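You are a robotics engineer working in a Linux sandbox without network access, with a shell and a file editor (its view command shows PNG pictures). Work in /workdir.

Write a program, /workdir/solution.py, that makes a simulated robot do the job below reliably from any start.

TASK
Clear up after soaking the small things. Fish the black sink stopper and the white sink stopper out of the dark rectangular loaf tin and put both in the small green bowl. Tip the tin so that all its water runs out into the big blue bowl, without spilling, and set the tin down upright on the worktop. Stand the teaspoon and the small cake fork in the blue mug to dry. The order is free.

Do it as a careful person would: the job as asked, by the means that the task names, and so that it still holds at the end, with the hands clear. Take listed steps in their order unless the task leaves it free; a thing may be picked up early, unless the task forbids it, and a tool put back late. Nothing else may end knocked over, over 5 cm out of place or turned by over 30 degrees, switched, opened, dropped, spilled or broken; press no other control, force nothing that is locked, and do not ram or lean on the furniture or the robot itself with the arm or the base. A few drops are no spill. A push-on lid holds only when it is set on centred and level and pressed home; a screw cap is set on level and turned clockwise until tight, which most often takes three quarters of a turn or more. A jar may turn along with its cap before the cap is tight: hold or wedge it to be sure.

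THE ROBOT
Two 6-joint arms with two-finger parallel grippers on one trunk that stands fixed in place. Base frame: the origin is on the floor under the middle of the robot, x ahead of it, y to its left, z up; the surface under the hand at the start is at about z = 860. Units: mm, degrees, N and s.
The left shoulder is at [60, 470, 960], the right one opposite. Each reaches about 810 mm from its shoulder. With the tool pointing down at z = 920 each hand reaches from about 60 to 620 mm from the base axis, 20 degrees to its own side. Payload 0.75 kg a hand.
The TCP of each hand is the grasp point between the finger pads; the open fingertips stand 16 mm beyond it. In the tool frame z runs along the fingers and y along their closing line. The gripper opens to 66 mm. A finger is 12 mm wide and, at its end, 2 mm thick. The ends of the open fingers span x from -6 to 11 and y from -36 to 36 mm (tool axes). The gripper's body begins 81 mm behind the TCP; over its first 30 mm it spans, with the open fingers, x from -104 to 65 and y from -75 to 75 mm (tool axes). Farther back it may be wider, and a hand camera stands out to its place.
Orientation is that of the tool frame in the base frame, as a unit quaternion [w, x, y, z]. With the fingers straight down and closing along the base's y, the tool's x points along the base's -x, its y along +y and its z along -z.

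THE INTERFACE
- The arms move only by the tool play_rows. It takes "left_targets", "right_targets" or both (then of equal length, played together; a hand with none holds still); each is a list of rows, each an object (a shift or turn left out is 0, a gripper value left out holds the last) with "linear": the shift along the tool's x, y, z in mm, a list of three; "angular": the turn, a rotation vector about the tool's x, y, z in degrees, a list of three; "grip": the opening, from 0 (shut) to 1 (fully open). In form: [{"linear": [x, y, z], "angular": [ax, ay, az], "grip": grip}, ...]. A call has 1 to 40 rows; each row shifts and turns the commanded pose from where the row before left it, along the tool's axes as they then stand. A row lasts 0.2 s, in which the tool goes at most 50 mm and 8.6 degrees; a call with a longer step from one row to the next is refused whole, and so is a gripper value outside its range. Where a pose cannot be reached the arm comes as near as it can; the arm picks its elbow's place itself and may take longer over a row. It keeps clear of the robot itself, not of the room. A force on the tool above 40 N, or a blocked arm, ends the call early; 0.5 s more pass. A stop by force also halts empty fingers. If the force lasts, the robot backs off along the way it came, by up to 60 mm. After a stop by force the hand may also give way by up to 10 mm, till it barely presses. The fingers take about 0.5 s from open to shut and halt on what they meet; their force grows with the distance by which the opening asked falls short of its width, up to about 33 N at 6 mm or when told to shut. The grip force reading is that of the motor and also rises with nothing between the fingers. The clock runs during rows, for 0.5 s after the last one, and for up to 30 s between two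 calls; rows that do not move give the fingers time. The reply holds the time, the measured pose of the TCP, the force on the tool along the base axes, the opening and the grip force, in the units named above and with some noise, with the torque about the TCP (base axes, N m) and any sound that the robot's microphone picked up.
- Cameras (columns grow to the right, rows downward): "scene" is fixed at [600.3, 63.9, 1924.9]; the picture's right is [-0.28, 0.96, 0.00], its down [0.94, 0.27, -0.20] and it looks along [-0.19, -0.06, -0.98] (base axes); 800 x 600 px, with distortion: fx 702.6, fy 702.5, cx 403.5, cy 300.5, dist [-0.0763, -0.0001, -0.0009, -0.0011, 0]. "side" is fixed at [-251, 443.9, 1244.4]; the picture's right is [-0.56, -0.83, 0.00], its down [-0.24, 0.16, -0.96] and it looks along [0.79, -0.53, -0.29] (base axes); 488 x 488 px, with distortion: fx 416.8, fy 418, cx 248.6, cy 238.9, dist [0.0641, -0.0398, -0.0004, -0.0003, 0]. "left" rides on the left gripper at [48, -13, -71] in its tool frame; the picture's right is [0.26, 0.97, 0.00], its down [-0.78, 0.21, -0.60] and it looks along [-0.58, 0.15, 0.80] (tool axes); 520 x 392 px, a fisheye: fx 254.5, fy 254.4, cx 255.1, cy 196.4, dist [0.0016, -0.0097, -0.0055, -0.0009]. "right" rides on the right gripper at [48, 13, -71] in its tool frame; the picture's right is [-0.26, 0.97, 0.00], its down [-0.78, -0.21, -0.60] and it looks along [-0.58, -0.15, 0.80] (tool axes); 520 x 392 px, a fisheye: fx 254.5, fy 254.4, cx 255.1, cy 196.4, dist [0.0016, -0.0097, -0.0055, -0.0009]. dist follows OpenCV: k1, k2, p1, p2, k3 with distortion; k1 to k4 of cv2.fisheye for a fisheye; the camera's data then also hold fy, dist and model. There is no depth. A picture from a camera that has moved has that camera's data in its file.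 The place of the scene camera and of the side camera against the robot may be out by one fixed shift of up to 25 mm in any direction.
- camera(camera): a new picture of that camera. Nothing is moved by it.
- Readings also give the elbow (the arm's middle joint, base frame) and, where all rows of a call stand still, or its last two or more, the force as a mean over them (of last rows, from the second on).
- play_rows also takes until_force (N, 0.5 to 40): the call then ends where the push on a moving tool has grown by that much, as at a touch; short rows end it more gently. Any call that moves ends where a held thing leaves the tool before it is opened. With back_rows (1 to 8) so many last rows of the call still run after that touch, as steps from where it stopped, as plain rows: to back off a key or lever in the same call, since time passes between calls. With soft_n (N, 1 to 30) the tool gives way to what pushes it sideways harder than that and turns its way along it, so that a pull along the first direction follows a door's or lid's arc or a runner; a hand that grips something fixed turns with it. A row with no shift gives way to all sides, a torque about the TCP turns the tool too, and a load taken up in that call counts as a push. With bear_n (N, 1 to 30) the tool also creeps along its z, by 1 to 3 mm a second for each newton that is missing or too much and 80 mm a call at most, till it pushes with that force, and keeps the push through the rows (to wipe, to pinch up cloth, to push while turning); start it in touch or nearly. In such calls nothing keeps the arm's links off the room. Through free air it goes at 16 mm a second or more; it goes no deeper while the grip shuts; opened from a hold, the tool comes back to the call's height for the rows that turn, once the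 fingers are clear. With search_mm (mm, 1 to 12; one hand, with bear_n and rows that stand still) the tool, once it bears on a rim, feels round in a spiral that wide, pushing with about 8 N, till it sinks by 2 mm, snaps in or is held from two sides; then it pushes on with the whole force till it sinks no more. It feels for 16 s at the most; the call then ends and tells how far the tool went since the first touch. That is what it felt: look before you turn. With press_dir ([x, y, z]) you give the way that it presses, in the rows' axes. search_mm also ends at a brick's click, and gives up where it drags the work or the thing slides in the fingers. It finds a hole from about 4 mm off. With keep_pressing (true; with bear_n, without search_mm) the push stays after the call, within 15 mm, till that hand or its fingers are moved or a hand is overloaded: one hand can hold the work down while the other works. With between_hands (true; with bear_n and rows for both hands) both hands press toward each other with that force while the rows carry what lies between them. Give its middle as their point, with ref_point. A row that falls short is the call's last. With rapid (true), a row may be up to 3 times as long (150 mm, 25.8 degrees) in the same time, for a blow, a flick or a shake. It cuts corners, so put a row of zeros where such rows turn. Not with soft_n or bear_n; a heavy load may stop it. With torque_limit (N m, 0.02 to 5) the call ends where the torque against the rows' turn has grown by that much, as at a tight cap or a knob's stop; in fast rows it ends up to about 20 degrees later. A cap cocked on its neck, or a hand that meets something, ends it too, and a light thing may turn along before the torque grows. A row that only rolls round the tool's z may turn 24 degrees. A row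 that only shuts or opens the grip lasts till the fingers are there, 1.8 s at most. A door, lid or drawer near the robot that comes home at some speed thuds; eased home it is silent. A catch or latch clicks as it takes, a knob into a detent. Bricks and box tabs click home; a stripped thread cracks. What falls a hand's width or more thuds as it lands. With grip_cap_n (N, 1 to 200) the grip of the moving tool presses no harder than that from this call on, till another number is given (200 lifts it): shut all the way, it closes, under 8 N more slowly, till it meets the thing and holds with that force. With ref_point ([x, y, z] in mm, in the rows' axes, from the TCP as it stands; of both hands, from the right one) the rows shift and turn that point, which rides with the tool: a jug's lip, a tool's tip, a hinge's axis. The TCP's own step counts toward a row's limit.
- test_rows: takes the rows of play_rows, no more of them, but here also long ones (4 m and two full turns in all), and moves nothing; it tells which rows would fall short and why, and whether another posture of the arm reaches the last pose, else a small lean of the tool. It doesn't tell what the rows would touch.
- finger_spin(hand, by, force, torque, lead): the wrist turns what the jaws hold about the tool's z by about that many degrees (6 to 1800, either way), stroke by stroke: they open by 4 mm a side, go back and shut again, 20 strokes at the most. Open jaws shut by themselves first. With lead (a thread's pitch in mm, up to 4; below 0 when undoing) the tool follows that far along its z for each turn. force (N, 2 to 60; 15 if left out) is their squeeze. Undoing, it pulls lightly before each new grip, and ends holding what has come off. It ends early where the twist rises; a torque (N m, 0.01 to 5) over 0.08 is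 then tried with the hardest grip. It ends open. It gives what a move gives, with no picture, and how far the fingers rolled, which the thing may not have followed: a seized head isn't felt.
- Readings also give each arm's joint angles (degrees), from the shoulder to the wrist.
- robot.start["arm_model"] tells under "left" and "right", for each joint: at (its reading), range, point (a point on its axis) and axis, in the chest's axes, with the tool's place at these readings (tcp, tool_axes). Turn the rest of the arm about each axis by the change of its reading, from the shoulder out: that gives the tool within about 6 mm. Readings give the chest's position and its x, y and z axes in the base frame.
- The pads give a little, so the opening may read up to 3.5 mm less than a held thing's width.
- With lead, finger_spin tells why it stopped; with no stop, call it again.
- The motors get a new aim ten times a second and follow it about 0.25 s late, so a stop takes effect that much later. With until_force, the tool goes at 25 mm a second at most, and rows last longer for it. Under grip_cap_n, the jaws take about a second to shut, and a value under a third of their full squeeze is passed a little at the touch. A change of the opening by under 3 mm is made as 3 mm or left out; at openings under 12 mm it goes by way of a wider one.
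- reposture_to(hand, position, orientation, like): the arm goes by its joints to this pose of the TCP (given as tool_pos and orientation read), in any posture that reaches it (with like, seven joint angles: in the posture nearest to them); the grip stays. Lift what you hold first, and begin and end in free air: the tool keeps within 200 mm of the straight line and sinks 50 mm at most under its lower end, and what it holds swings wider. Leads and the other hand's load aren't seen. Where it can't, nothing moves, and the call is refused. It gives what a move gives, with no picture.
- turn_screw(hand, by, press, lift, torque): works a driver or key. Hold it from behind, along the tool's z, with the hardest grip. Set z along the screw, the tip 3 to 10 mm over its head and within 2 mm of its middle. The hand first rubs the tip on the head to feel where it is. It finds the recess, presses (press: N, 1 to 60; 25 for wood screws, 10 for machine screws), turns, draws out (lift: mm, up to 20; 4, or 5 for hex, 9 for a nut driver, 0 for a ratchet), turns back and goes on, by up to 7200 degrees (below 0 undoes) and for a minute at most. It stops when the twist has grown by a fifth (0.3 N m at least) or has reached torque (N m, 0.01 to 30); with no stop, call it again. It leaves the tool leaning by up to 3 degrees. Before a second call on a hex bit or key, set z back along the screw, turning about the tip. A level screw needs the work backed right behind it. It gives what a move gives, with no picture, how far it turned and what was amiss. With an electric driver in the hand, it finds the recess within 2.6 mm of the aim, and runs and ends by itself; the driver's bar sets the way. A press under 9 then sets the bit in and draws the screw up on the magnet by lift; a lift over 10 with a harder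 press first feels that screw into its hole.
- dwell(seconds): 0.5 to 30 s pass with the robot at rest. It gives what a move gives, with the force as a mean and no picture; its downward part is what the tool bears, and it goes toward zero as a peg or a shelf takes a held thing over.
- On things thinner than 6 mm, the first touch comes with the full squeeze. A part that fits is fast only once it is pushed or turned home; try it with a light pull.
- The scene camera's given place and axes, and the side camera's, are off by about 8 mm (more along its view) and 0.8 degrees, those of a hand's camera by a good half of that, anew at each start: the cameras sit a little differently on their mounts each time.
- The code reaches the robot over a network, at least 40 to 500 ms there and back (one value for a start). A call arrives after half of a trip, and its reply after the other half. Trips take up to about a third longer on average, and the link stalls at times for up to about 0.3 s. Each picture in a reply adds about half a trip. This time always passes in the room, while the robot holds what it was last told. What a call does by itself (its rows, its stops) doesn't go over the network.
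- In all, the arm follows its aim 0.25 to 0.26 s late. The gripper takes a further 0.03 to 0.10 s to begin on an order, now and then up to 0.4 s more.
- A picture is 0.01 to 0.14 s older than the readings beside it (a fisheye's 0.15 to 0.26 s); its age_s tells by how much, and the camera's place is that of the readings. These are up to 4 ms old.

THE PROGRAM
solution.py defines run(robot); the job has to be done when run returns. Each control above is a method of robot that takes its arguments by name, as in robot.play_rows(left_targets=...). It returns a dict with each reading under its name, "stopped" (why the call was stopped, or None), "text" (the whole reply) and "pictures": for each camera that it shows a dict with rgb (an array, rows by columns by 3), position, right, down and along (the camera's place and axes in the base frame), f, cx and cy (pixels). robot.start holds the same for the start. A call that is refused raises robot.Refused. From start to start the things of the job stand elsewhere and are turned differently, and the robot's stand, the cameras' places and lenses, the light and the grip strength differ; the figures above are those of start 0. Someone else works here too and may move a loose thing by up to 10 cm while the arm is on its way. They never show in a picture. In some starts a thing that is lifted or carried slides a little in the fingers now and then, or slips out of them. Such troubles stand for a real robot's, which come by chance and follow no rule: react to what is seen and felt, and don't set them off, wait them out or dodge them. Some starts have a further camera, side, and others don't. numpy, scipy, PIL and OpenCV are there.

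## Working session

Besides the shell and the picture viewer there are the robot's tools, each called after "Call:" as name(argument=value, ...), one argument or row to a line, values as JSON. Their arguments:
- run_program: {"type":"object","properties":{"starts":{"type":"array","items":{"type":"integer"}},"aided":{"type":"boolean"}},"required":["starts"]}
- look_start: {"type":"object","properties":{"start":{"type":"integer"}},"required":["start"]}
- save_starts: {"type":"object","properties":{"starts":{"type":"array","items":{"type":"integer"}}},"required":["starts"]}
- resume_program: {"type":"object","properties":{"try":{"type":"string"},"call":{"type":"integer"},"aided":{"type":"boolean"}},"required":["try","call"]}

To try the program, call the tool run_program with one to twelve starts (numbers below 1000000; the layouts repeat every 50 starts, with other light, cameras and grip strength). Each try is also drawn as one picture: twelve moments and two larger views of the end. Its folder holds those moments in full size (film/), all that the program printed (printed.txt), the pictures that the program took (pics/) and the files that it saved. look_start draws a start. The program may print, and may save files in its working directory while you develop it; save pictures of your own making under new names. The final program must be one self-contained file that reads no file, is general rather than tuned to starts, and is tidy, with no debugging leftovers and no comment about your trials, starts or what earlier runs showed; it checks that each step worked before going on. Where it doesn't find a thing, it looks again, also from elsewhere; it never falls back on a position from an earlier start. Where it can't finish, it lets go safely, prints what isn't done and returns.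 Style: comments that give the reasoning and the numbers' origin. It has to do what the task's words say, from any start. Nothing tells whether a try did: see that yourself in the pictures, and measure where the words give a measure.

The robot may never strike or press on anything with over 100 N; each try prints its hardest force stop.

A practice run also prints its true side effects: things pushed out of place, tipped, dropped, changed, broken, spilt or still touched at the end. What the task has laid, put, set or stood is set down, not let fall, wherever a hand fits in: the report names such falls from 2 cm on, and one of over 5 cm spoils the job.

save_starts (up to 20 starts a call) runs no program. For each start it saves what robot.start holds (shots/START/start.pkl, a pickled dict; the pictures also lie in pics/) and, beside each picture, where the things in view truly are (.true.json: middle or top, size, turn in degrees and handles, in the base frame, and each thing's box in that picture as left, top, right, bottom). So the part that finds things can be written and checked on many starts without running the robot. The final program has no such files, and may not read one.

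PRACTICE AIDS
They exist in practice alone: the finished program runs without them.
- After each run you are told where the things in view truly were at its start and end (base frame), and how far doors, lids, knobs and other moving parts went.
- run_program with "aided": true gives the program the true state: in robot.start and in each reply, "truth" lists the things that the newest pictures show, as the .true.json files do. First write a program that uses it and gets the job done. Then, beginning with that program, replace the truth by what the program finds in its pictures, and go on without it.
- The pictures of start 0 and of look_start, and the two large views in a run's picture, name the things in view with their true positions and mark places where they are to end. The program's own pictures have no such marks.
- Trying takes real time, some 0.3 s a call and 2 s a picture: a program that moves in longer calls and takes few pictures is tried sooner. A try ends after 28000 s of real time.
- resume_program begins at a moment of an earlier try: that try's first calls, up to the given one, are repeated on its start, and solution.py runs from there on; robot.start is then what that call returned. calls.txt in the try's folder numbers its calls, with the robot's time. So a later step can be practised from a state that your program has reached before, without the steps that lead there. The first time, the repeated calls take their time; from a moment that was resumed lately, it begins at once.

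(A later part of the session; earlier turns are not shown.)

```bash
cd /workdir; cat src/p01* src/p02* src/p03*
```

```text
"""Clear up after soaking: stoppers into the small bowl, water into the big one, cutlery into the mug.

Every thing is found by its outline. The arms read their poses a centimetre and some degrees off,
so each picture also corrects a model of the arms, and each approach is checked from close by.
Grips and paths are chosen as the cheapest of many, by the arm's strain and the room that is left.
After each chore the scene camera has to see its result; otherwise the chore is tried again.
"""

import contextlib
import copy
import itertools

import cv2
import numpy as np
from scipy.spatial.transform import Rotation

# ---------------------------------------------------------------------------------------------
# Poses: 4 x 4 matrices in mm and degrees. All helpers also take stacks of them.
# ---------------------------------------------------------------------------------------------


def shift(x=0.0, y=0.0, z=0.0):
    v = np.stack(np.broadcast_arrays(x, y, z), -1)
    pose = np.tile(np.eye(4), v.shape[:-1] + (1, 1))
    pose[..., :3, 3] = v
    return pose


def turn(x=0.0, y=0.0, z=0.0):
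    """The rotation with this rotation vector."""
    v = np.stack(np.broadcast_arrays(x, y, z), -1)
    pose = np.tile(np.eye(4), v.shape[:-1] + (1, 1))
    pose[..., :3, :3] = Rotation.from_rotvec(v.reshape(-1, 3), degrees=True).as_matrix().reshape(
        v.shape[:-1] + (3, 3))
    return pose


def inverse(pose):
    return np.linalg.inv(pose)


def origin(pose):
    return pose[..., :3, 3]


def moved_to(pose, point):
    """The same orientation at another place."""
    return shift(*np.moveaxis(point - origin(pose), -1, 0)) @ pose


def apply(pose, points):
    return points @ np.swapaxes(pose[..., :3, :3], -1, -2) + pose[..., None, :3, 3]


def rotation_vector(pose):
    return Rotation.from_matrix(pose[..., :3, :3]).as_rotvec(degrees=True)


def nudged(pose, change):
    """Shifted by change[:3] and turned about its own origin by change[3:], in the outer axes."""
    return moved_to(turn(*change[3:]) @ pose, origin(pose) + change[:3])


def difference(pose, other):
    """The change for which nudged(other, change) is pose."""
    return np.r_[origin(pose) - origin(other), rotation_vector(pose @ inverse(other))]


def length(v):
    return np.linalg.norm(v, axis=-1)


def unit(v):
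    return v / (length(v)[..., None] + 1e-12)


def bearing(v):
    return np.degrees(np.arctan2(v[..., 1], v[..., 0]))


def wrapped(angle):
    return (angle + 180.0) % 360.0 - 180.0


def pointing(heading, lean=0.0, roll=0.0):
    """Tool down, its fingers swung by lean toward heading. At roll 0 the camera looks that way."""
    return turn(z=heading) @ turn(y=180.0 - lean) @ turn(z=roll)


# ---------------------------------------------------------------------------------------------
# The arms' kinematics, in closed form from the figures in robot.start["arm_model"].
# ---------------------------------------------------------------------------------------------

SHOULDER = {"left": np.array([60.0, 470.0, 960.0]), "right": np.array([60.0, -470.0, 960.0])}
MIRROR = {"left": -1.0, "right": 1.0}
UPPER_ARM, FOREARM, HAND = 305.94, 300.0, 200.0
UPPER_ARM_CRANK = 11.31
# The joints' ranges, cut off short of where the elbow (at 11) and the wrist (at 0) are singular.
JOINT_LOW = np.array([-175.0, -104.0, 20.0, -175.0, 8.0, -175.0])
JOINT_HIGH = np.array([175.0, 70.0, 178.0, 175.0, 126.0, 175.0])


def links(side, q):
    """Elbow, wrist and tool pose at these joint angles."""
    q, s = np.moveaxis(q, -1, 0), MIRROR[side]
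    elbow = (shift(*SHOULDER[side]) @ turn(z=s * q[0]) @ turn(y=q[1] + UPPER_ARM_CRANK)
             @ shift(z=UPPER_ARM))
    wrist = elbow @ turn(y=q[2] - 90.0 - UPPER_ARM_CRANK) @ shift(x=FOREARM)
    tool = wrist @ turn(x=s * q[3]) @ turn(y=q[4] + 90.0) @ turn(z=s * q[5]) @ shift(z=HAND)
    return elbow, wrist, tool


def forward(side, q):
    return links(side, q)[2]


def joints_for(side, tool):
    """Joint angles (elbow up) for a tool pose. For one out of reach the elbow is straight."""
    s = MIRROR[side]
    wrist = origin(tool) - HAND * tool[..., :3, 2] - SHOULDER[side]
    span = length(wrist)
    d = np.clip(span, 50.0, UPPER_ARM + FOREARM - 1e-6)
    rise = np.degrees(np.arcsin(wrist[..., 2] / span))
    upper = np.degrees(np.arccos((UPPER_ARM**2 + d**2 - FOREARM**2) / (2 * UPPER_ARM * d)))
    slope = np.degrees(np.arccos((FOREARM**2 + d**2 - UPPER_ARM**2) / (2 * FOREARM * d))) - rise
    pitch = 90.0 - rise - upper - UPPER_ARM_CRANK
    w = turn(y=-slope) @ turn(z=-bearing(wrist)) @ tool
    q = [s * bearing(wrist), pitch, slope + 90.0 - pitch,
         s * np.degrees(np.arctan2(w[..., 1, 2], -w[..., 2, 2])),
         np.degrees(np.arccos(np.clip(w[..., 0, 2], -1, 1))),
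         s * np.degrees(np.arctan2(w[..., 0, 1], -w[..., 0, 0]))]
    return np.stack(q, -1)


# ---------------------------------------------------------------------------------------------
# The things: their sizes as measured, and the edges by which they are recognised.
# ---------------------------------------------------------------------------------------------

WORKTOP = 860.0
TIN_HALF = np.array([125.0, 65.0])  # over the flange
TIN_TOP, TIN_FLOOR = 930.0, 864.0
KNOB_TOP = 890.0
SMALL_BOWL_FLOOR = 871.0
MUG_FLOOR = 867.0
CUTLERY_HALF = 70.0
STOPPERS = ("black stopper", "white stopper")
CUTLERY = ("spoon", "fork")
# Where each thing belongs; of the tin, its water.
HOME = {**dict.fromkeys(STOPPERS, "small bowl"), "tin": "big bowl", **dict.fromkeys(CUTLERY, "mug")}
# Radius and top of the round vessels. The plate is only a landmark and an obstacle.
ROUND = {"big bowl": (124.0, 959.6), "small bowl": (74.0, 927.4), "mug": (38.6, 954.7),
         "plate": (100.2, 879.8)}
VESSELS = ("tin", *ROUND)
# The vessels as obstacles: the shape's offset along their x axis, half sizes and corner radius of
# its rim, its height, and how far the inner wall lies within the rim's outer edge, as a polynomial
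# of the share of the depth (None: solid). The mug's x axis points to its handle.
OBSTACLES = [("tin", 0, TIN_HALF - 17.6, 17.6, TIN_TOP, [12, 8]),
             ("big bowl", 0, 0, 124, 960, [75, 5, 4]),
             ("small bowl", 0, 0, 74, 928, [50, 5, 4]),
             ("mug", 0, 0, 40, 955, None),
             ("mug", 52, [15, 0], 9, 946, None),
             ("plate", 0, 0, 100, 884, None)]
BESIDE_TIN = OBSTACLES[1:]
STANDING_CUTLERY = [("mug", 0, 0, 56, 1000, None)]  # it may lean to any side
MUG_HANDLE = np.array([(55, 0, 940), (63, 0, 933), (67, 0, 920), (66, 0, 905)], float)


def edge(corners, spacing):
    """Points and tangents along a line whose left side, seen from above, is the brighter one."""
    corners = np.asarray(corners, float)
    run = np.r_[0.0, np.cumsum(length(np.diff(corners, axis=0)))]
    at = (np.arange(round(run[-1] / spacing)) + 0.5) * run[-1] / round(run[-1] / spacing)
    points = [np.stack([np.interp(at + d, run, c) for c in corners.T], -1) for d in (-0.5, 0.5)]
    return np.stack([(points[0] + points[1]) / 2, unit(points[1] - points[0])], 1)


def arc(radius, z, first=0.0, last=360.0, centre=(0.0, 0.0)):
    a = np.radians(np.linspace(first, last, 91))
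    return np.c_[centre[0] + radius * np.cos(a), centre[1] + radius * np.sin(a), z + 0 * a]


def tin_flange():
    x, y = TIN_HALF - 17.6  # the corners' radius
    corners = [arc(17.6, 928.5, 90 * k, 90 * k + 90, c)
               for k, c in enumerate([(x, y), (-x, y), (-x, -y), (x, -y)])]
    return np.concatenate(corners + [corners[0][:1]])


def mirrored(profile):
    """The closed outline of a piece of cutlery from (x, half width, z), head toward +x."""
    profile = np.array(profile, float)
    return np.concatenate([profile * [1, -1, 1], profile[::-1], profile[:1] * [1, -1, 1]])


SPOON_PROFILE = [(-70, 2.5, 864), (-66, 5, 865), (-45, 5, 868), (0, 3, 870), (22, 2.6, 869),
                 (26, 7, 868), (33, 12, 868), (46, 14.5, 868), (59, 12, 868), (67, 7, 868),
                 (70, 2, 868)]
FORK_PROFILE = [(-69, 3.5, 863), (-58, 6, 863), (-30, 5.2, 863), (22, 2.6, 863), (23, 10, 863),
                (37, 10, 863), (60, 8.5, 864), (69, 8, 865)]
OUTLINE = {name: edge(arc(radius, top), 5 + radius / 25) for name, (radius, top) in ROUND.items()}
OUTLINE.update({
    "tin": edge(tin_flange(), 8),
    "black stopper": np.r_[edge(arc(23.8, 870)[::-1], 5), edge(arc(7.5, KNOB_TOP - 1), 5)],
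    "white stopper": edge(arc(23.8, 870), 5),
    "spoon": edge(mirrored(SPOON_PROFILE), 4),
    "fork": edge(mirrored(FORK_PROFILE), 4),
})
# The turn after which a thing looks the same again.
PERIOD = {"tin": 180, "spoon": 360, "fork": 360}

# One finger's silhouette as the hand camera sees it: tool x, y beyond the pad, tool z.
FINGER_OUTLINE = np.array([
    (14.97, 16.7, -20), (12.61, 11.43, -8), (10.11, 6.61, 4), (7.87, 0.4, 16.54),
    (-1.87, 0, 15.46), (-6.17, 1.17, 4), (-11.17, 2.54, -10), (-16.69, 4.08, -25),
    (-22.67, 5.69, -42)])
# All that a finger may cover in its camera's picture, in the same terms.
FINGER_COVER = np.array([
    (10, -1, 19), (-4, -1, 18), (-28, 4, -52), (-28, 4, -70), (-20, 45, -70), (22, 45, -62),
    (23, 34, -42), (16, 17, -20), (10, -1, 19)], float)


def both_fingers(outline, opening):
    """The line on either finger, run so that the camera sees the room on its left."""
    line = outline + [0, opening / 2, 0]
    return line[::-1], line * [1, -1, 1]


def hand_balls(opening):
    """The hand as balls (x, y, z, radius) in its tool frame: either finger, and the rest."""
    finger = np.array([(3, 1, 13, 4), (2, 3, 3, 8), (1, 7, -15, 13), (-11, 16, -45, 13),
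                       (11, 16, -45, 13), (-12, 15, -62, 15), (12, 15, -62, 15)], float)
    finger[:, 1] += opening / 2
    # Within the box that the robot's description gives, the body is a cross: the fingers' rail,
    # 44 mm wide, and across it a bracket on one side and the camera on the other.
    rail = [(x, y, z, 9) for x in (-17, 17) for y in np.linspace(-70, 70, 9) for z in (-90, -102)]
    bracket = [(x, y, -96, 16) for x in (-89, -65, -40) for y in (-12, 12)]
    camera, wrist = [(48, -13, -76, 20), (48, 13, -76, 20)], [(0, 0, -150, 55), (0, 0, -200, 50)]
    return finger, finger * [1, -1, 1, 1], np.array(rail + bracket + camera + wrist, float)


# ---------------------------------------------------------------------------------------------
# Pictures
# ---------------------------------------------------------------------------------------------


def sample(image, pixels):
    pixels = pixels.astype(np.float32)
    return cv2.remap(image, pixels[..., 0], pixels[..., 1], cv2.INTER_LINEAR)


def edge_directions(image, faint):
    """The gradient as a unit vector, fading out below the slope `faint`: blind to brightness."""
    slope = np.dstack([cv2.Sobel(image, -1, 1, 0), cv2.Sobel(image, -1, 0, 1)]) / 8
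    return slope / np.sqrt((slope**2).sum(-1, keepdims=True) + faint**2)


class Picture:
    """One picture with its lens; `clear` marks the pixels that show the room."""

    def __init__(self, data):
        self.rgb = data["rgb"].astype(np.float32)
        axes = np.array([data["right"], data["down"], data["along"]]).T
        self.given = shift(*data["position"])
        self.given[:3, :3] = Rotation.from_matrix(axes).as_matrix()
        self.focal = np.array([data["f"], data.get("fy", data["f"])])
        self.centre = np.array([data["cx"], data["cy"]])
        self.dist = np.array(data.get("dist", [0.0] * 5))
        self.fisheye = data.get("model") == "fisheye"
        # Whiteness parts white rims from blue and green walls. Its root evens out the grain.
        white = (self.rgb.mean(-1) + self.rgb.min(-1)) / 2
        self.tone = cv2.GaussianBlur(np.sqrt(255 * white), (0, 0), 0.8)
        self.clear = np.zeros(white.shape, np.float32)
        self.clear[3:-3, 3:-3] = 1
        if self.fisheye:  # the lens's image circle ends just beyond one focal length
            rows, columns = np.indices(white.shape)
            self.clear *= np.hypot(columns - self.centre[0], rows - self.centre[1]) < self.focal[0]

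    def project(self, camera, points):
        x, y, z = np.moveaxis(apply(inverse(camera), points), -1, 0)
        k = self.dist
        if self.fisheye:
            r = np.hypot(x, y) + 1e-9
            t = np.minimum(np.arctan2(r, z), 1.45)
            gain = t * np.polyval([*k[3::-1], 1], t * t) / r
            return np.stack([x * gain, y * gain], -1) * self.focal + self.centre
        x, y = x / np.maximum(z, 1), y / np.maximum(z, 1)
        r2 = np.minimum(x * x + y * y, 2.0)
        gain = np.polyval([k[4], k[1], k[0], 1], r2)
        return np.stack([x * gain + 2 * k[2] * x * y + k[3] * (r2 + 2 * x * x),
                         y * gain + k[2] * (r2 + 2 * y * y) + 2 * k[3] * x * y],
                        -1) * self.focal + self.centre

    def hide(self, pixels, filled=True):
        """Take 4 pixels on either side of this polygon's edge as covered, and what is within it."""
        polygon = [np.round(pixels).astype(np.int32)]
        cv2.polylines(self.clear, polygon, True, 0, 8)
        if filled:
            cv2.fillPoly(self.clear, polygon, 0)

    def hide_balls(self, camera, balls):
        """Take the hull of these balls (x, y, z, radius) as covered."""
        around = np.r_[np.eye(3), -np.eye(3), unit(np.array(list(itertools.product([-1, 1], repeat=3))))]
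        points = (balls[:, None, :3] + balls[:, None, 3:] * around).reshape(-1, 3)
        self.hide(cv2.convexHull(self.project(camera, points).astype(np.float32)))

    def shows(self, pixels):
        return sample(self.clear, pixels[None])[0] > 0.99

    def edges(self, pixels, toward_bright, reach):
        """Offset and strength (0 to 1) of the best rising edge within `reach` of each pixel."""
        at = np.arange(-reach - 1.5, reach + 1.6, 0.5)
        tones = sample(self.tone, pixels[:, None] + toward_bright[:, None] * at[:, None])
        slope, at = (tones[:, 4:] - tones[:, :-4]) / 2, at[2:-2]
        peak = (slope[:, 1:-1] >= slope[:, :-2]) & (slope[:, 1:-1] > slope[:, 2:])
        best = np.argmax(slope[:, 1:-1] * peak * np.exp(-0.5 * (at[1:-1] / reach)**2), 1)
        i = np.arange(len(best))
        before, top, after = slope[i, best], slope[i, best + 1], slope[i, best + 2]
        offset = at[best + 1] + 0.25 * (before - after) / np.minimum(before - 2 * top + after, -1e-6)
        valid = peak[i, best] & self.shows(pixels)
        # Grain makes slopes of about 1 tone a pixel; from 4 on an edge counts in full.
        return np.where(valid, offset, 0), valid * np.clip((top - 0.8) / 3.2, 0, 1)

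    def search(self, camera, name, low, high, pull=0.0):
        """The best matches (score, x, y, yaw) of a thing's outline between these corners.

        The picture is laid flat on the outline's plane. The score is the mean agreement of
        the edge directions, 1 at the most; what is covered counts against it from a third on.
        Each mm away from the middle costs `pull`, which decides where an outline could slide.
        """
        cell = 2.0
        points, tangents = OUTLINE[name][:, 0], OUTLINE[name][:, 1]
        level = np.median(points[:, 2])
        half = int(length(points[:, :2]).max() / cell) + 4
        xs, ys = (np.arange(a - half * cell, b + half * cell, cell) for a, b in zip(low, high))
        pixels = self.project(camera, np.stack(np.broadcast_arrays(xs, ys[:, None], level), -1))
        clear = (sample(self.clear, pixels) > 0.99).astype(np.float32)
        flat = cv2.GaussianBlur(sample(self.tone, pixels), (0, 0), 0.8)
        field = edge_directions(flat, 2.0) * clear[..., None]
        eye, middle = origin(camera), np.add(low, high) / 2
        best = np.full((2, len(ys) - 2 * half, len(xs) - 2 * half), -1.0)
        for yaw in np.arange(0, PERIOD.get(name, 1), 4.0):
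            # Points above the plane are drawn where the camera sees them on it.
            spots = apply(turn(z=yaw), points)[:, :2]
            spots += (middle - eye[:2]) * (points[:, 2:] - level) / (eye[2] - level)
            column, row = np.clip(np.round(spots / cell).astype(int) + half, 0, 2 * half).T
            stencil = np.zeros((2 * half + 1, 2 * half + 1, 3), np.float32)
            normals = apply(turn(z=yaw + 90), tangents) + [0, 0, 1]
            np.add.at(stencil, (row, column), normals / len(points))
            match = cv2.matchTemplate(field, np.ascontiguousarray(stencil[..., :2]), cv2.TM_CCORR)
            share = cv2.matchTemplate(clear, np.ascontiguousarray(stencil[..., 2]), cv2.TM_CCORR)
            score = match / np.maximum(share, 0.67)
            best = np.where(score > best[0], [score, np.full_like(score, yaw)], best)
        xs, ys = np.meshgrid(xs[half:-half], ys[half:-half])
        score = best[0] - pull * np.hypot(xs - middle[0], ys - middle[1])
        peaks = (score == cv2.dilate(score, np.ones((15, 15)))) & (score > 0.5)
        found = np.stack([score, xs, ys, best[1]], -1)[peaks]
        return found[np.argsort(-found[:, 0])][:8]
```

```bash
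cd /workdir; cat src/p04* src/p05*
```

```text
# ---------------------------------------------------------------------------------------------
# What is known of the room. The cameras and the arms are each off by a centimetre and some
# degrees, so their errors are estimated along with the things' places, in one Kalman filter
# that is fed with the edges of the things, whose sizes and heights are known.
# ---------------------------------------------------------------------------------------------


class Estimate:
    """Mean and covariance of named groups of unknowns."""

    def __init__(self):
        self.slots, self.mean, self.cov = {}, np.zeros(0), np.zeros((0, 0))

    def __getitem__(self, name):
        return self.mean[self.slots[name]]

    def __contains__(self, name):
        return name in self.slots

    def fade(self, name, keep, spread):
        """Keep this share of a group's value and let it wander by `spread`."""
        i = self.slots[name]
        self.mean[i] *= keep
        self.cov[i] *= keep
        self.cov[:, i] *= keep
        self.cov[i, i] += np.square(spread)

    def put(self, name, value, spread):
        """Set a group anew, unrelated to all the others."""
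        if name not in self:
            self.slots[name] = len(self.mean) + np.arange(len(value))
            self.mean, self.cov = np.pad(self.mean, (0, len(value))), np.pad(self.cov, (0, len(value)))
        self.fade(name, 0, spread)
        self.mean[self.slots[name]] = value

    def at(self, mean):
        other = copy.copy(self)
        other.mean = mean
        return other

    def fitted(self, picture, draw, names, rough=True, faint=1.5):
        """The estimate after matching edges, and for each edge point whether it was found.

        draw(estimate) gives the pixels of the edge points and of a step along each edge. It
        depends on the groups in `names`. The unknowns u count standard deviations.
        """
        root = np.linalg.cholesky(self.cov)

        def outline(u):
            pixels, ahead = draw(self.at(self.mean + root @ u))
            return pixels, unit(ahead - pixels)[:, ::-1] * [1, -1]

        def slopes(u):
            mean = self.mean + root @ u
            used = np.concatenate([self.slots[name] for name in names])
            here = draw(self.at(mean))[0]
            steps = [draw(self.at(mean + step))[0] - here for step in 0.01 * np.eye(len(mean))[used]]
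            return np.stack(steps, -1) / 0.01 @ root[used]

        u = np.zeros(len(self.mean))
        if rough:
            # Edges are only caught from a few pixels off. So first try a grid, 3 pixels fine and
            # 3 deviations wide, along the three ways in which the drawing is most likely off.
            (pixels, normals), slope = outline(u), slopes(u)
            across = np.einsum("pi,piu->pu", normals, slope)
            _, spreads, ways = np.linalg.svd(across / np.sqrt(len(pixels)), full_matrices=False)
            steps = [np.linspace(-3, 3, 2 * min(int(s) + 1, 14) + 1) for s in spreads[:3]]
            grid = np.array(list(itertools.product(*steps)))
            tried = pixels + np.einsum("piw,gw->gpi", slope @ ways[:3].T, grid)
            field = edge_directions(cv2.GaussianBlur(picture.tone, (0, 0), 1.5), faint)
            agreement = (sample(field * picture.clear[..., None], tried) * normals).sum(-1)
            u = grid[np.argmax(agreement.clip(0).mean(-1) - 0.004 * (grid**2).sum(1))] @ ways[:3]

        slope = slopes(u)
        for reach in (6, 4, 3, 2):
            pixels, normals = outline(u)
            offsets, strengths = picture.edges(pixels, normals, reach)
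            across = np.einsum("pi,piu->pu", normals, slope)
            seen = offsets + across @ u
            for _ in range(4):
                # Cauchy weights drop stray edges. An edge point counts as good to 1 pixel, though
                # it scatters less, since its neighbours share its bias.
                misses = seen - across @ u
                weights = strengths / (1 + (3 * misses / reach)**2)
                information = np.eye(len(u)) + across.T @ (weights[:, None] * across)
                u = np.linalg.solve(information, across.T @ (weights * seen))
        result = copy.deepcopy(self)
        result.mean = self.mean + root @ u
        result.cov = root @ np.linalg.solve(information, root.T)
        return result, (np.abs(misses) < 1.5) & (strengths > 0.15)


LEAST_VIEW = 0.3  # the share of an outline that has to be in view to tell anything


def placed(place):
    return shift(place[0], place[1]) @ turn(z=place[2])


class World:
    # What the joint offsets leave unexplained of a hand's pose (mm, degrees): flex and play.
    FLEX = np.array([1.5, 1.5, 1.5, 0.35, 0.35, 0.35])

    def __init__(self, start):
        self.known = Estimate()
        self.mount, self.last_joints = {}, {}
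        self.lying = set()  # the things that stand or lie where they were last seen
        # The spreads are those that the robot's description gives for its cameras and joints.
        self.known.put("scene", np.zeros(6), [16, 16, 18, 0.8, 0.8, 0.8])
        for side in SHOULDER:
            self.mount[side] = inverse(read_pose(start, side)) @ Picture(start["pictures"][side]).given
            self.last_joints[side] = joints_for(side, read_pose(start, side))
            self.known.put((side, "mount"), np.zeros(6), [5, 3, 5, 0.4, 0.4, 0.4])
            self.known.put((side, "joints"), np.zeros(6), [1.3, 1.3, 1.3, 4, 4, 4])
            self.known.put((side, "foot"), np.zeros(3), [2.5, 2.5, 2.5])
            self.known.put((side, "flex"), np.zeros(6), self.FLEX)

    def __getitem__(self, name):
        """A thing's pose on the worktop, at z = 0."""
        return placed(self.known[name])

    def true_tool(self, side, q, known=None):
        known = known or self.known
        tool = nudged(forward(side, q + known[side, "joints"]), known[side, "flex"])
        return shift(*known[side, "foot"]) @ tool

    def read_joints(self, side, tool):
        """The joint readings at which the tool truly has this pose."""
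        tool = nudged(shift(*-self.known[side, "foot"]) @ tool, -self.known[side, "flex"])
        return joints_for(side, tool) - self.known[side, "joints"]

    def arm_moved(self, side, q):
        """Flex that was seen in one posture says little of a posture 40 degrees away."""
        keep = np.exp(-length(q - self.last_joints[side]) / 40 - 0.02)
        self.known.fade((side, "flex"), keep, self.FLEX * np.sqrt(1 - keep**2))
        self.last_joints[side] = q

    def lens(self, side, known=None):
        """The hand camera's pose in its tool frame."""
        return nudged(self.mount[side], (known or self.known)[side, "mount"])

    def camera(self, name, picture, known=None):
        known = known or self.known
        if name not in SHOULDER:
            return nudged(picture.given, known[name])
        q = joints_for(name, picture.given @ inverse(self.mount[name]))
        return self.true_tool(name, q, known) @ self.lens(name, known)

    def fit_mount(self, side, picture, opening):
        """Learn how the camera sits on the hand from the fingers' silhouettes."""
        edges = np.concatenate([edge(line, 3) for line in both_fingers(FINGER_OUTLINE, opening)])

        def draw(known):
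            return picture.project(self.lens(side, known), np.cumsum(edges, 1).swapaxes(0, 1))

        # Against the wall the silhouette is far stronger than the edges within the fingers.
        known, found = self.known.fitted(picture, draw, [(side, "mount")], faint=15.0)
        if found.mean() > 0.6:
            self.known = known
        return found.mean()

    def in_view(self, camera, picture, name):
        """Which points of a thing's outline the picture should show."""
        eye, points = self.camera(camera, picture), apply(self[name], OUTLINE[name][:, 0])
        # From flatter than 17 degrees a rim can't be told from the wall below it.
        return picture.shows(picture.project(eye, points)) & (unit(origin(eye) - points)[:, 2] > 0.3)

    def fit_things(self, camera, picture, names, rough=True):
        """Learn from these things' edges in a picture. Tell for each what share of them was found.

        A thing that has been moved or is covered matches in few points. It is left out. If that
        goes for most of what is in view, the match as a whole is false and nothing is learnt.
        """
        edges, shares = {}, {}
        for name in sorted(names):
            good = self.in_view(camera, picture, name)
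            if good.mean() > LEAST_VIEW:
                edges[name] = np.cumsum(OUTLINE[name][good], 1).swapaxes(0, 1)

        def draw(trial):
            points = [apply(placed(trial[name]), edges[name]) for name in edges]
            return picture.project(self.camera(camera, picture, trial), np.concatenate(points, 1))

        own = [camera] if camera not in SHOULDER else [
            (camera, group) for group in ("mount", "joints", "foot", "flex")]
        in_view = sum(points.shape[1] for points in edges.values())
        while sum(points.shape[1] for points in edges.values()) > in_view / 2:
            result, found = self.known.fitted(picture, draw, own + list(edges), rough)
            parts = np.split(found, np.cumsum([e.shape[1] for e in edges.values()])[:-1])
            shares.update(zip(edges, map(np.mean, parts)))
            good = {name: edges[name] for name in edges if shares[name] > 0.5}
            if len(good) == len(edges):
                self.known = result
                return shares
            edges = good
        return {name: min(share, 0.5) for name, share in shares.items()}

    def note(self, name, place):
        """Take a thing's place from a search. If that is as expected, what was known is kept."""
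        place = np.array(place)
        self.lying.add(name)
        if name in self.known:
            off, period = place - self.known[name], PERIOD.get(name)
            off[2] = (off[2] + period / 2) % period - period / 2 if period else 0
            if length(off[:2]) < 5 and abs(off[2]) < 5:
                self.known.fade(name, 1, [2, 2, 1 if name in PERIOD else 0])
                return
            place[2] = self.known[name][2] + off[2]
        self.known.put(name, place, [100, 100, 10 if name in PERIOD else 0.01])

    def fit_mug_handle(self, camera, picture):
        """Turn the mug to where a narrow blue streak stands out from it."""
        turns = np.arange(0, 360, 5.0)
        points = apply(self["mug"] @ turn(z=turns), MUG_HANDLE)
        rgb = sample(picture.rgb, picture.project(self.camera(camera, picture), points))
        blue = ((rgb[..., 2] - rgb[..., 0]) / (rgb.sum(-1) + 30)).mean(-1)
        streak = blue - (np.roll(blue, 4) + np.roll(blue, -4)) / 2
        if streak.max() > 0.15:  # the handle makes 0.3, the mug's own wall under 0.1
            self.known.mean[self.known.slots["mug"][2]] += turns[np.argmax(streak)]

    def gaps(self, points, shapes=OBSTACLES):
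        """How far each point is from the nearest vessel's wall, inside or outside of it."""
        gap = np.full(points.shape[:-1], 1000.0)
        for name, offset, half, radius, top, narrowing in shapes:
            if name not in self.lying:
                continue
            local = apply(inverse(self[name] @ shift(offset)), points)
            beyond = np.abs(local[..., :2]) - half
            out = length(beyond.clip(0)) + beyond.max(-1).clip(None, 0) - radius
            above = local[..., 2] - top
            if narrowing is None:
                here = np.hypot(out.clip(0), above.clip(0)) + np.maximum(out, above).clip(None, 0)
            else:
                within = -out - np.polyval(narrowing, above.clip(None, 0) / (WORKTOP - top))
                here = np.hypot(np.where(out < 0, within.clip(0), out), above.clip(0))
                here = np.where((out < 0) & (above < 0), within, here)
            gap = np.minimum(gap, here)
        return gap


def read_pose(reply, side):
    pose = shift(*reply[side + "_tool_pos"])
    pose[:3, :3] = Rotation.from_quat(np.roll(reply[side + "_orientation"], -1)).as_matrix()
    return pose


# ---------------------------------------------------------------------------------------------
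# Moving an arm. Poses are true poses in the room; the World turns them into the arm's own terms.
# ---------------------------------------------------------------------------------------------

FULL_OPENING, EMPTY_OPENING = 66.0, 1.0
CLEAR_HEIGHT = 1010.0  # above the vessels and above cutlery that stands in the mug
EASY_SPAN = 560.0  # from shoulder to wrist, with the elbow still bent by 45 degrees
TOO_COSTLY = 100.0


class Setback(Exception):
    """A step did not work out; it may be tried again."""


class Stopped(Setback):
    """The arm was stopped by force."""


class Moved(Setback):
    """A thing is no longer where it was seen."""


class Lost(Setback):
    """No camera finds a thing."""


class Plan:
    """The cheapest of some options. `further` adds to an option's cost and is slow to reckon."""

    def __init__(self, options, costs, further=lambda option: 0.0):
        self.cost, self.option = TOO_COSTLY, None
        for i in np.argsort(costs):
            if costs[i] >= self.cost:
                break
            cost = costs[i] + further(options[i])
            if cost < self.cost:
                self.cost, self.option = cost, options[i]

    def best(self, what):
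        if self.option is None:
            raise Setback(f"there is no way to {what}")
        return self.option


def between(first, last, shares):
    change = difference(last, first)
    return np.array([nudged(first, change * share) for share in shares])


def shortage(margin, least, ample):
    """A cost: 0 for an ample margin, rising to 1 at the least one, and TOO_COSTLY below that."""
    return np.clip((ample - margin) / (ample - least), 0, None)**2 + TOO_COSTLY * (margin < least)


def choices(**values):
    """All combinations of these values, as one array for each."""
    return [a.ravel() for a in np.meshgrid(*values.values(), indexing="ij")]


def carried(pose, balls):
    return np.c_[apply(pose, balls[:, :3]), balls[:, 3]]


class Arm:
    def __init__(self, robot, world, side):
        self.robot, self.world, self.side = robot, world, side
        self.read(robot.start)
        self.command = self.q  # the joint angles that the next row starts from
        self.trim = np.zeros(6)  # what is added to them to make up for sag and friction
        self.load = np.zeros((0, 4))  # what is held, as balls in the tool frame
        self.taken_at = None  # the tool's pose at which that was taken
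        self.mishaps = []  # joint angles at which something went wrong

    def read(self, reply):
        self.q = joints_for(self.side, read_pose(reply, self.side))
        self.opening = reply[self.side + "_grip_width"]
        self.world.arm_moved(self.side, self.q)

    @property
    def tool(self):
        return self.world.true_tool(self.side, self.q)

    def play(self, joints, opening=None, rest=0):
        """Run through these joint angles, one set a row, and then rest for some rows."""
        joints = [self.command, *joints]
        joints += joints[-1:] * rest
        poses = forward(self.side, np.array(joints))
        rows = [{"linear": origin(step).tolist(), "angular": rotation_vector(step).tolist()}
                for step in inverse(poses[:-1]) @ poses[1:]]
        if opening is not None:
            rows[0]["grip"] = opening / FULL_OPENING
        for first in range(0, len(rows), 40):
            part = rows[first:first + 40]
            reply = self.robot.play_rows(**{self.side + "_targets": part})
            self.read(reply)
            self.command = joints[first + len(part)]
            if reply["stopped"]:  # the next row then starts from the measured pose
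                self.command, self.trim = self.q, np.zeros(6)
            if len(self.load) and self.opening < EMPTY_OPENING:
                self.load = self.load[:0]
                raise Setback(f"it has slipped out of the {self.side} hand")
            if reply["stopped"]:
                self.mishaps.append(self.q)
                raise Stopped(f"the {self.side} arm {reply['stopped']}")
            lag = difference(read_pose(reply, self.side), poses[first + len(part)])
            if length(lag[:3]) > 60 or length(lag[3:]) > 12:  # twice the sag under the full tin
                raise Setback(f"the {self.side} arm doesn't follow")

    def follow(self, joints, speed, spin, **options):
        """Run along finely spaced joint angles at up to speed mm/s and spin degrees/s."""
        joints = np.r_[[self.command], np.clip(joints + self.trim, JOINT_LOW, JOINT_HIGH)]
        poses = forward(self.side, joints)
        steps = inverse(poses[:-1]) @ poses[1:]
        spans = np.maximum(length(origin(steps)) / speed, length(rotation_vector(steps)) / spin)
        times = np.r_[0, np.cumsum(spans + 1e-6)]
        # Rows last 0.2 s. The first and last three are shorter, for a soft start and stop.
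        count = int(np.ceil(times[-1] / 0.2)) + 3
        pace = np.minimum(np.minimum(np.arange(count), np.arange(count)[::-1]) + 0.7, 3.7)
        moments = np.cumsum(pace) / pace.sum() * times[-1]
        self.play(np.stack([np.interp(moments, times, q) for q in joints.T], -1), **options)

    def lowest(self, poses):
        """The height of the lowest point of hand and load."""
        balls = np.concatenate([*hand_balls(self.opening), self.load])
        return (apply(poses, balls[:, :3])[..., 2] - balls[:, 3]).min(-1)

    def swing(self, pose, speed=200.0, spin=38.0, **options):
        """Go to a pose by turning each joint evenly, but without dipping down on the way."""
        self.trim = np.zeros(6)
        joints = np.linspace(self.command, self.world.read_joints(self.side, pose), 40)
        poses = self.world.true_tool(self.side, joints)
        lowest = self.lowest(poses)
        lift = (min(CLEAR_HEIGHT + 15, lowest[0], lowest[-1]) - lowest).clip(0)
        self.follow(self.world.read_joints(self.side, shift(z=lift) @ poses), speed, spin, **options)

    def glide(self, poses, speed=100.0, spin=25.0, **options):
        """Go in straight lines through one pose or several."""
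        poses = [self.world.true_tool(self.side, self.command - self.trim), *np.reshape(poses, (-1, 4, 4))]
        path = [between(a, b, np.linspace(0, 1, 13)) for a, b in zip(poses, poses[1:])]
        joints = np.r_[[self.command], self.world.read_joints(self.side, np.concatenate(path))]
        # A joint that would pass half a turn waits at the end of its range.
        self.follow(np.unwrap(joints, axis=0, period=360)[1:], speed, spin, **options)

    def retrim(self):
        """Aim beyond by as much as each joint now trails. That stays alike while it goes one way."""
        self.trim = np.clip(self.command - self.q, -6, 6)

    def above(self, pose, height):
        """A pose this much higher, and up to 80 mm nearer where the elbow would be nearly straight."""
        pose = shift(z=height) @ pose
        wrist = origin(pose) - HAND * pose[:3, 2] - SHOULDER[self.side]
        excess = length(wrist[:2]) - np.sqrt(max(EASY_SPAN**2 - wrist[2]**2, 0))
        return shift(*-np.clip(excess, 0, 80) * unit(wrist[:2])) @ pose

    def rise(self):
        """Go up till hand and load are above everything."""
        for _ in range(3):
            tool = self.tool
            missing = CLEAR_HEIGHT - self.lowest(tool)
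            if missing <= 0:
                return
            self.retrim()
            # On turning upward the joints trail the other way, which costs some 20 mm.
            self.glide([shift(z=max(missing - 30, 0)) @ tool, self.above(tool, missing + 30)])

    def touch_down(self, pose):
        """From just above, lower the fingertips onto the surface that they should meet at `pose`."""
        for depth in (4, 7, 10, 13):
            self.glide(shift(z=-depth) @ pose, speed=30)
            if origin(self.tool)[2] - origin(pose)[2] + depth > 3:
                break
        # Fingers that press would scrape as they shut. Friction keeps the arm down without it.
        self.play([self.q])
        self.trim = np.zeros(6)

    def lower(self, pose):
        """Lower the load till it stands, at `pose` or, if it has slid in the fingers, before that."""
        with contextlib.suppress(Stopped):
            for height in (95, 55, 35, 20, 7, -6):
                if height < origin(self.tool)[2] - origin(pose)[2]:
                    self.retrim()
                    self.glide(shift(z=height) @ pose, speed=25 + height / 2)
                    # In free air a sinking hand trails by 8 mm at the most.
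                    if np.diff(origin(forward(self.side, np.array([self.command, self.q])))[:, 2]) > 12:
                        return

    def grip(self, opening):
        self.play([], opening=opening, rest=2)

    def strain(self, poses):
        """What these poses cost: much near the end of a joint's range, or with a straight elbow.

        There the joints' friction alone reads as a force near the 40 N that stop the arm. Postures
        near a mishap cost more too, so that the next attempt is a different one.
        """
        q = self.world.read_joints(self.side, poses)
        return (shortage(np.minimum(q - JOINT_LOW, JOINT_HIGH - q).min(-1), 3, 25)
                + 3 * shortage(q[..., 2], 28, 68)
                + sum(2 * np.exp(-(length(q - mishap) / 12)**2) for mishap in self.mishaps))

    def crowding(self, poses, opening, shapes=OBSTACLES):
        """What these poses cost for bringing the hand near the vessels or the worktop."""
        *fingers, body = hand_balls(opening)
        fingers = np.concatenate(fingers)
        near = self.world.gaps(apply(poses, fingers[:, :3]), shapes) - fingers[:, 3]
        centres = apply(poses, body[:, :3])
        # Low clutter that isn't looked for stands up to 20 mm above the worktop.
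        far = np.minimum(self.world.gaps(centres, shapes), centres[..., 2] - WORKTOP - 20) - body[:, 3]
        return 2 * shortage(near.min(-1), 0, 12) + 4 * shortage(far.min(-1), 0, 28)

    def parts(self):
        """The arm's links, hand and load as groups of balls in the room."""
        elbow, wrist, _ = links(self.side, self.q + self.world.known[self.side, "joints"])
        joints = np.c_[[SHOULDER[self.side], origin(elbow), origin(wrist)], [70, 60, 55]]
        return [joints[:2], joints[1:], *(carried(self.tool, balls) for balls in hand_balls(self.opening))]
```

```bash
cd /workdir; cat src/p06* src/p07*
```

```text
# ---------------------------------------------------------------------------------------------
# Finding things, and bringing a hand to them
# ---------------------------------------------------------------------------------------------

REACHED = ((250.0, -620.0), (780.0, 620.0))  # the corners of the worktop that the hands can reach
# An outline scores about 0.95 on its own thing, and less where it lies before the bright floor.
# Elsewhere a small outline seldom scores over 0.8, or a large one over 0.6.
GOOD_MATCH = {**dict.fromkeys(OUTLINE, 0.8), "tin": 0.7, "small bowl": 0.62, "big bowl": 0.6, "plate": 0.6}
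SURE_MATCH = 0.9  # asked of a thing that should no longer be lying about
DOUBT = 0.08  # taken off at a spot that has led to a setback, so that a false match drops out
# Hand poses that together show the worktop, each with its wrist bent another way: the arm's heading
# and the hand's beyond that, both toward the robot's middle, and the hand's lean.
OUTLOOKS = ((35, -5, 20), (10, 50, 15), (62, -55, 15), (55, 5, 25), (25, 0, -10), (0, -10, 20))


class Lookout:
    def __init__(self, robot):
        self.robot = robot
        self.world = World(robot.start)
        self.arms = {side: Arm(robot, self.world, side) for side in SHOULDER}
        self.scene = None  # the scene camera's last picture
        self.done = set()  # the things that have been brought where they belong
        self.faults = []  # what has gone wrong for good
        self.doubted = {name: [] for name in OUTLINE}  # for each thing, the spots of its setbacks

    def check_mount(self, arm):
        """Hold the fingers up before the bright wall, to see where the camera sits on the hand."""
        for heading, lean in ((10, 65), (25, 75), (-10, 55), (0, 85)):
            arm.swing(shift(*SHOULDER[arm.side]) @ turn(z=heading) @ shift(320, 0, 250)
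                      @ pointing(0, lean), rest=1, opening=FULL_OPENING)
            picture = Picture(self.robot.camera(camera=arm.side)["pictures"][arm.side])
            if self.world.fit_mount(arm.side, picture, arm.opening) > 0.9:
                return

    def outlooks(self, arm):
        """Bring the hand to each of the outlooks in turn."""
        for heading, gaze, lean in OUTLOOKS:
            arm.swing(shift(*SHOULDER[arm.side]) @ turn(z=heading * MIRROR[arm.side]) @ shift(340, 0, 170)
                      @ pointing(gaze * MIRROR[arm.side], lean), rest=1)
            yield

    def calibrate(self):
        """Learn the arms' errors from afar, where many things are in view and none can be mistaken."""
        for arm in self.arms.values():
            self.check_mount(arm)
            self.park(arm)
        self.survey()
        for side, arm in self.arms.items():
            good_views = 0
            for _ in self.outlooks(arm):
                shares = self.world.fit_things(side, self.picture(side), self.world.lying)
                good_views += sum(share > 0.7 for share in shares.values()) >= 2
                if good_views == 3:
                    break
            self.park(arm)

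    def park(self, arm):
        """Out to the arm's own side, in front of the worktop and out of the scene camera's way."""
        heading = -25 * MIRROR[arm.side]
        pose = shift(*SHOULDER[arm.side]) @ turn(z=heading) @ shift(210, 0, 190) @ pointing(0)
        if length(origin(pose) - origin(arm.tool)) > 50:
            arm.rise()
            arm.swing(pose, opening=None if len(arm.load) else FULL_OPENING)

    def picture(self, camera):
        """A new picture, with the robot and what it holds marked as covered."""
        picture = Picture(self.robot.camera(camera=camera)["pictures"][camera])
        eye = self.world.camera(camera, picture)
        for side, arm in self.arms.items():
            if side == camera:
                for line in both_fingers(FINGER_COVER, arm.opening):
                    picture.hide(picture.project(self.world.lens(side), edge(line, 6)[:, 0]))
            elif camera == "scene":
                self.scene = picture
                for balls in arm.parts():
                    picture.hide_balls(eye, balls)
            if len(arm.load) and camera in (side, "scene"):
                picture.hide_balls(eye, carried(arm.tool, arm.load))
        return picture

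    def survey(self, camera="scene", names=tuple(OUTLINE)):
        """Search a picture all over for these things, and tell which of them it shows."""
        world, picture = self.world, self.picture(camera)
        if camera in SHOULDER:
            world.fit_things(camera, picture, world.lying - set(names))
        seen = set()
        # The vessels come first: they set the picture's scale right for the small things.
        for groups in ([[name] for name in VESSELS], [STOPPERS, CUTLERY]):
            eye, found = world.camera(camera, picture), {}
            for group in groups:
                found.update(self.tell_apart(picture, eye, [name for name in group if name in names]))
            for name, place in found.items():
                world.note(name, place)
            world.fit_things(camera, picture, found, rough=False)
            seen.update(found)
            # A bright rim looks much like a handle. The tin's is 8 mm wide, within its outline.
            for name in world.lying & set(VESSELS):
                rim = apply(world[name], OUTLINE[name][:, 0] * [*(1 - 4 / TIN_HALF * (name == "tin")), 1])
                picture.hide(picture.project(world.camera(camera, picture), rim), filled=False)
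        if "mug" in seen:
            world.fit_mug_handle(camera, picture)
        return seen

    def tell_apart(self, picture, eye, names):
        """The places of things that look alike: the best matches that don't share one spot."""
        options = []
        for name in names:
            # At a fixed score a thing may also be out of sight.
            options.append([(SURE_MATCH if name in self.done - {"tin"} else GOOD_MATCH[name], name, None)])
            for match in picture.search(eye, name, *REACHED):
                if self.plausible(name, match[1:3]):
                    doubted = any(length(match[1:3] - spot) < 25 for spot in self.doubted[name])
                    options[-1].append((match[0] - DOUBT * doubted, name, match[1:]))

        def score(pick):
            spots = [place[:2] for _, _, place in pick if place is not None]
            apart = all(length(a - b) > 20 for a, b in itertools.combinations(spots, 2))
            return apart * sum(option[0] for option in pick)

        best = max(itertools.product(*options), key=score)
        return {name: place for _, name, place in best if place is not None}

    def plausible(self, name, spot):
        """Loose things don't lie on a vessel's rim, nor are they sought where they belong."""
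        if name in VESSELS:
            return True
        home = HOME[name]
        if home in self.world.lying and length(spot - origin(self.world[home])[:2]) < ROUND[home][0]:
            return False
        return self.world.gaps(np.r_[spot, KNOB_TOP][None])[0] > 5

    def find(self, *names):
        """See where everything is. What the scene camera misses of these, the hands look for."""
        missing = set(names) - self.survey()
        for side, arm in self.arms.items():
            for _ in self.outlooks(arm) if missing else ():
                missing -= self.survey(side, missing)
                if not missing:
                    break
            self.park(arm)
        if missing:
            raise Lost(f"no camera finds the {' and the '.join(sorted(missing))}")

    def in_tin(self, name):
        """Whether a thing that hasn't been put away was last seen in the tin, or never seen."""
        if name in self.done or name not in self.world.known or "tin" not in self.world.known:
            return name not in self.done
        return all(np.abs(origin(inverse(self.world["tin"]) @ self.world[name])[:2]) < TIN_HALF)

    def inside(self, vessel):
        """The tones that the scene camera last saw through a round vessel's mouth."""
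        radius, top = ROUND[vessel]
        spots = np.stack(choices(x=np.linspace(-0.9, 0.9, 41), y=np.linspace(-0.9, 0.9, 41)), -1)
        spots = spots[length(spots) < 0.9] * radius
        points = apply(self.world[vessel], np.c_[spots, np.full(len(spots), top)])
        return sample(self.scene.tone, self.scene.project(self.world.camera("scene", self.scene), points[None]))[0]

    def match_near(self, camera, picture, name):
        """The place that suits a thing's outline best within 40 mm of where it was, if any does."""
        world, spot = self.world, self.world.known[name][:2]
        matches = picture.search(world.camera(camera, picture), name, spot - 40, spot + 40, pull=0.002)
        for twins in (STOPPERS, CUTLERY):  # they look alike, so the other one's spot doesn't count
            for twin in world.lying & set(twins) - {name} if name in twins else ():
                matches = matches[length(matches[:, 1:3] - world.known[twin][:2]) > 20]
        return matches[0, 1:] if len(matches) and matches[0, 0] > 0.7 else None

    def look(self, arm, name):
        """See to a thing's place, by the hand's camera or the scene's. Tell how far it is off."""
        world, missed = self.world, False
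        for camera in (arm.side, "scene"):
            picture = self.picture(camera)
            world.fit_things(camera, picture, world.lying - {name})
            if world.in_view(camera, picture, name).mean() <= LEAST_VIEW:
                continue
            known, match = copy.deepcopy(world.known), self.match_near(camera, picture, name)
            # From the scene camera the hand half covers the thing, and a search is easily misled.
            # The edges that are left can still bear out the place.
            trusted = match is not None and camera != "scene"
            world.note(name, match if trusted else known[name])
            share = world.fit_things(camera, picture, [name], rough=False).get(name, 0)
            if share > (0.35 if trusted else 0.5):
                off = world.known[name] - known[name]
                return length(off[:2]) + abs(off[2])
            world.known, missed = known, missed or share < 0.25 or match is not None
        if missed:
            raise Moved(f"the {name} isn't where it was")
        return 0.0

    def viewpoint(self, arm, name, grasp):
        """A pose like `grasp`, well above the vessels, from which the camera sees all of a thing."""
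        thing = apply(self.world[name], OUTLINE[name][:, 0])
        ahead, aside, back, tip = choices(ahead=np.arange(-90, 91, 30), aside=[-40, 0, 40],
                                          back=[140, 180, 220], tip=[-30, -15, 0, 15, 30])
        poses = moved_to(grasp, thing.mean(0)) @ turn(y=tip) @ shift(ahead, aside, -back)
        x, y, z = np.moveaxis(apply(inverse(poses @ self.world.lens(arm.side)), thing), -1, 0)
        # The camera's view is clear from 42 to 12 degrees above its axis, and between the fingers.
        up, sideways = np.degrees(np.arctan2(-y, z)), np.degrees(np.arctan2(np.abs(x), z))
        hidden = (up > 40) | (sideways > 40) | ((up < 14) & (sideways > 14)) | (up < -20)
        cost = (arm.strain(poses) + 6 * hidden.mean(-1) + (tip / 60)**2
                + (length(origin(poses) - origin(grasp) - [0, 0, 150]) / 150)**2
                + TOO_COSTLY * (arm.lowest(poses) < CLEAR_HEIGHT))
        return Plan(poses, cost).best(f"look at the {name}")

    def size_up(self, name, plan):
        """Choose an arm and a grip, and look from close by that the thing is where the plan has it."""
        arm = min(self.arms.values(), key=lambda arm: plan(arm).cost)
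        for _ in range(3):
            grip = plan(arm).best(f"take the {name}")
            arm.swing(self.viewpoint(arm, name, self.world[name] @ grip), rest=1, opening=FULL_OPENING)
            if self.look(arm, name) < 15:
                return arm, grip
        raise Moved(f"the {name} doesn't stay in place")

    def close_in(self, arm, name, poses, opening=None):
        """Go through these poses, given in a thing's frame, and see at each that it has stayed."""
        for pose in poses:
            for _ in range(3):
                arm.glide(self.world[name] @ pose, speed=70, rest=1, opening=opening)
                off = self.look(arm, name)
                arm.retrim()
                if off > 25:
                    raise Moved(f"the {name} has moved")
                if off < 8:
                    break

    def take_hold(self, arm, name, widths, balls):
        """Shut the fingers on a thing, and make sure by their opening that it is between them."""
        opening = arm.opening
        arm.grip(0)
        if not widths[0] <= arm.opening <= widths[1]:
            arm.mishaps.append(arm.q)
            arm.grip(opening)
            raise Setback(f"the fingers didn't get hold of the {name}")
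        arm.load = carried(inverse(arm.tool) @ self.world[name], balls)
        arm.taken_at = arm.tool
        self.world.lying.discard(name)

    def bring(self, arm, vessel, plan, heights, short=0.0):
        """Lower what is held into a vessel by these heights. If that is moved, find it anew.

        Till the last step the hand stays `short` of where its fingers point to.
        """
        arm.rise()
        for _ in range(3):
            release = plan().best(f"reach into the {vessel}")
            entry = shift(*-short * unit(release[:2, 2])) @ release
            arm.swing(arm.above(self.world[vessel] @ entry, heights[0]), rest=1)
            try:
                if self.look(arm, vessel) < 15:
                    self.close_in(arm, vessel, [*shift(z=heights[1:]) @ entry, release])
                    return
            except Moved:
                self.park(arm)
                self.find(vessel)
        raise Moved(f"the {vessel} doesn't stay in place")

    def let_go(self, arm, opening):
        arm.load = arm.load[:0]
        arm.grip(opening)

    def put_back(self, arm, at_once):
        """Set what is held down where it was taken, or at once, on what lies below it."""
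        if at_once:
            arm.lower(shift(z=WORKTOP - arm.lowest(arm.tool)) @ arm.tool)
        else:
            arm.rise()  # gently enough for a tin with water in it
            arm.swing(arm.above(arm.taken_at, CLEAR_HEIGHT - WORKTOP), speed=80, spin=20)
            arm.lower(arm.taken_at)
        self.let_go(arm, arm.opening + 30)

    def withdraw(self):
        """Put down what the hands still hold and take them away, starting anew after a stop."""
        for arm in self.arms.values():
            for attempt in range(5):
                try:
                    if len(arm.load):
                        self.put_back(arm, at_once=attempt >= 3)
                    self.park(arm)
                    break
                except (Setback, self.robot.Refused) as setback:
                    print(f"While withdrawing: {setback}")


def outline_balls(name, radius):
    return np.c_[OUTLINE[name][:, 0], np.full(len(OUTLINE[name]), radius)]


# ---------------------------------------------------------------------------------------------
# The stoppers
# ---------------------------------------------------------------------------------------------

KNOB_OPENING = 40.0  # 12 mm to spare on either side of a knob
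KNOB_RELEASE = 26.0
KNOB_WIDTHS = (9.0, 19.0)


def plan_stopper_release(arm, name, grip):
    """The tool's pose, in the small bowl's frame, that sets a held stopper down."""
    bowl = arm.world["small bowl"]
    # The two lie side by side, 22 mm off the middle, where the floor has risen by some 5 mm.
    spot = shift(0, 22 if name == STOPPERS[0] else -22, SMALL_BOWL_FLOOR + 6 - TIN_FLOOR)
    # Tipping it lends the arm more reach. The edge of its disc then comes down first.
    facing, tip = choices(facing=np.arange(0, 360, 15.0), tip=[0, 10, 20])
    poses = (turn(z=bearing(origin(bowl) - SHOULDER["left"])) @ spot @ shift(z=TIN_FLOOR + 0.4 * tip)
             @ turn(y=-tip) @ turn(z=facing) @ shift(z=-TIN_FLOOR) @ grip)
    tools = bowl @ poses
    twist = arm.world.read_joints(arm.side, tools)[:, 5]
    return Plan(poses, arm.strain(tools) + arm.strain(shift(z=100) @ tools)
                + arm.crowding(tools, KNOB_RELEASE) + (twist / 150)**2 + (tip / 12)**2)


def plan_stopper(arm, name):
    """The grip, in the stopper's frame, that takes it by its knob."""
    stopper = arm.world[name]
    lean, swerve = choices(lean=np.arange(0, 31, 5.0), swerve=np.arange(-90, 91, 15.0))
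    heading = bearing(origin(stopper) - SHOULDER[arm.side]) + swerve
    # The fingertips lie 3 mm off the tool's axis. They stay 4 mm above the disc.
    grips = shift(z=KNOB_TOP - 10) @ pointing(heading, lean) @ shift(-3, 0, -10)
    tools = stopper @ grips
    cost = (arm.strain(tools) + arm.strain(shift(z=120) @ tools) + arm.crowding(tools, KNOB_OPENING)
            + (lean / 40)**2 + (swerve / 150)**2)
    return Plan(grips, cost, lambda grip: plan_stopper_release(arm, name, grip).cost)


def move_stopper(lookout, name):
    arm, grip = lookout.size_up(name, lambda arm: plan_stopper(arm, name))
    lookout.close_in(arm, name, shift(z=[90, 45, 14, 0]) @ grip, KNOB_OPENING)
    lookout.take_hold(arm, name, KNOB_WIDTHS, outline_balls(name, 5))
    lookout.bring(arm, "small bowl", lambda: plan_stopper_release(arm, name, grip), [150, 70, 15])
    lookout.let_go(arm, KNOB_RELEASE)
```

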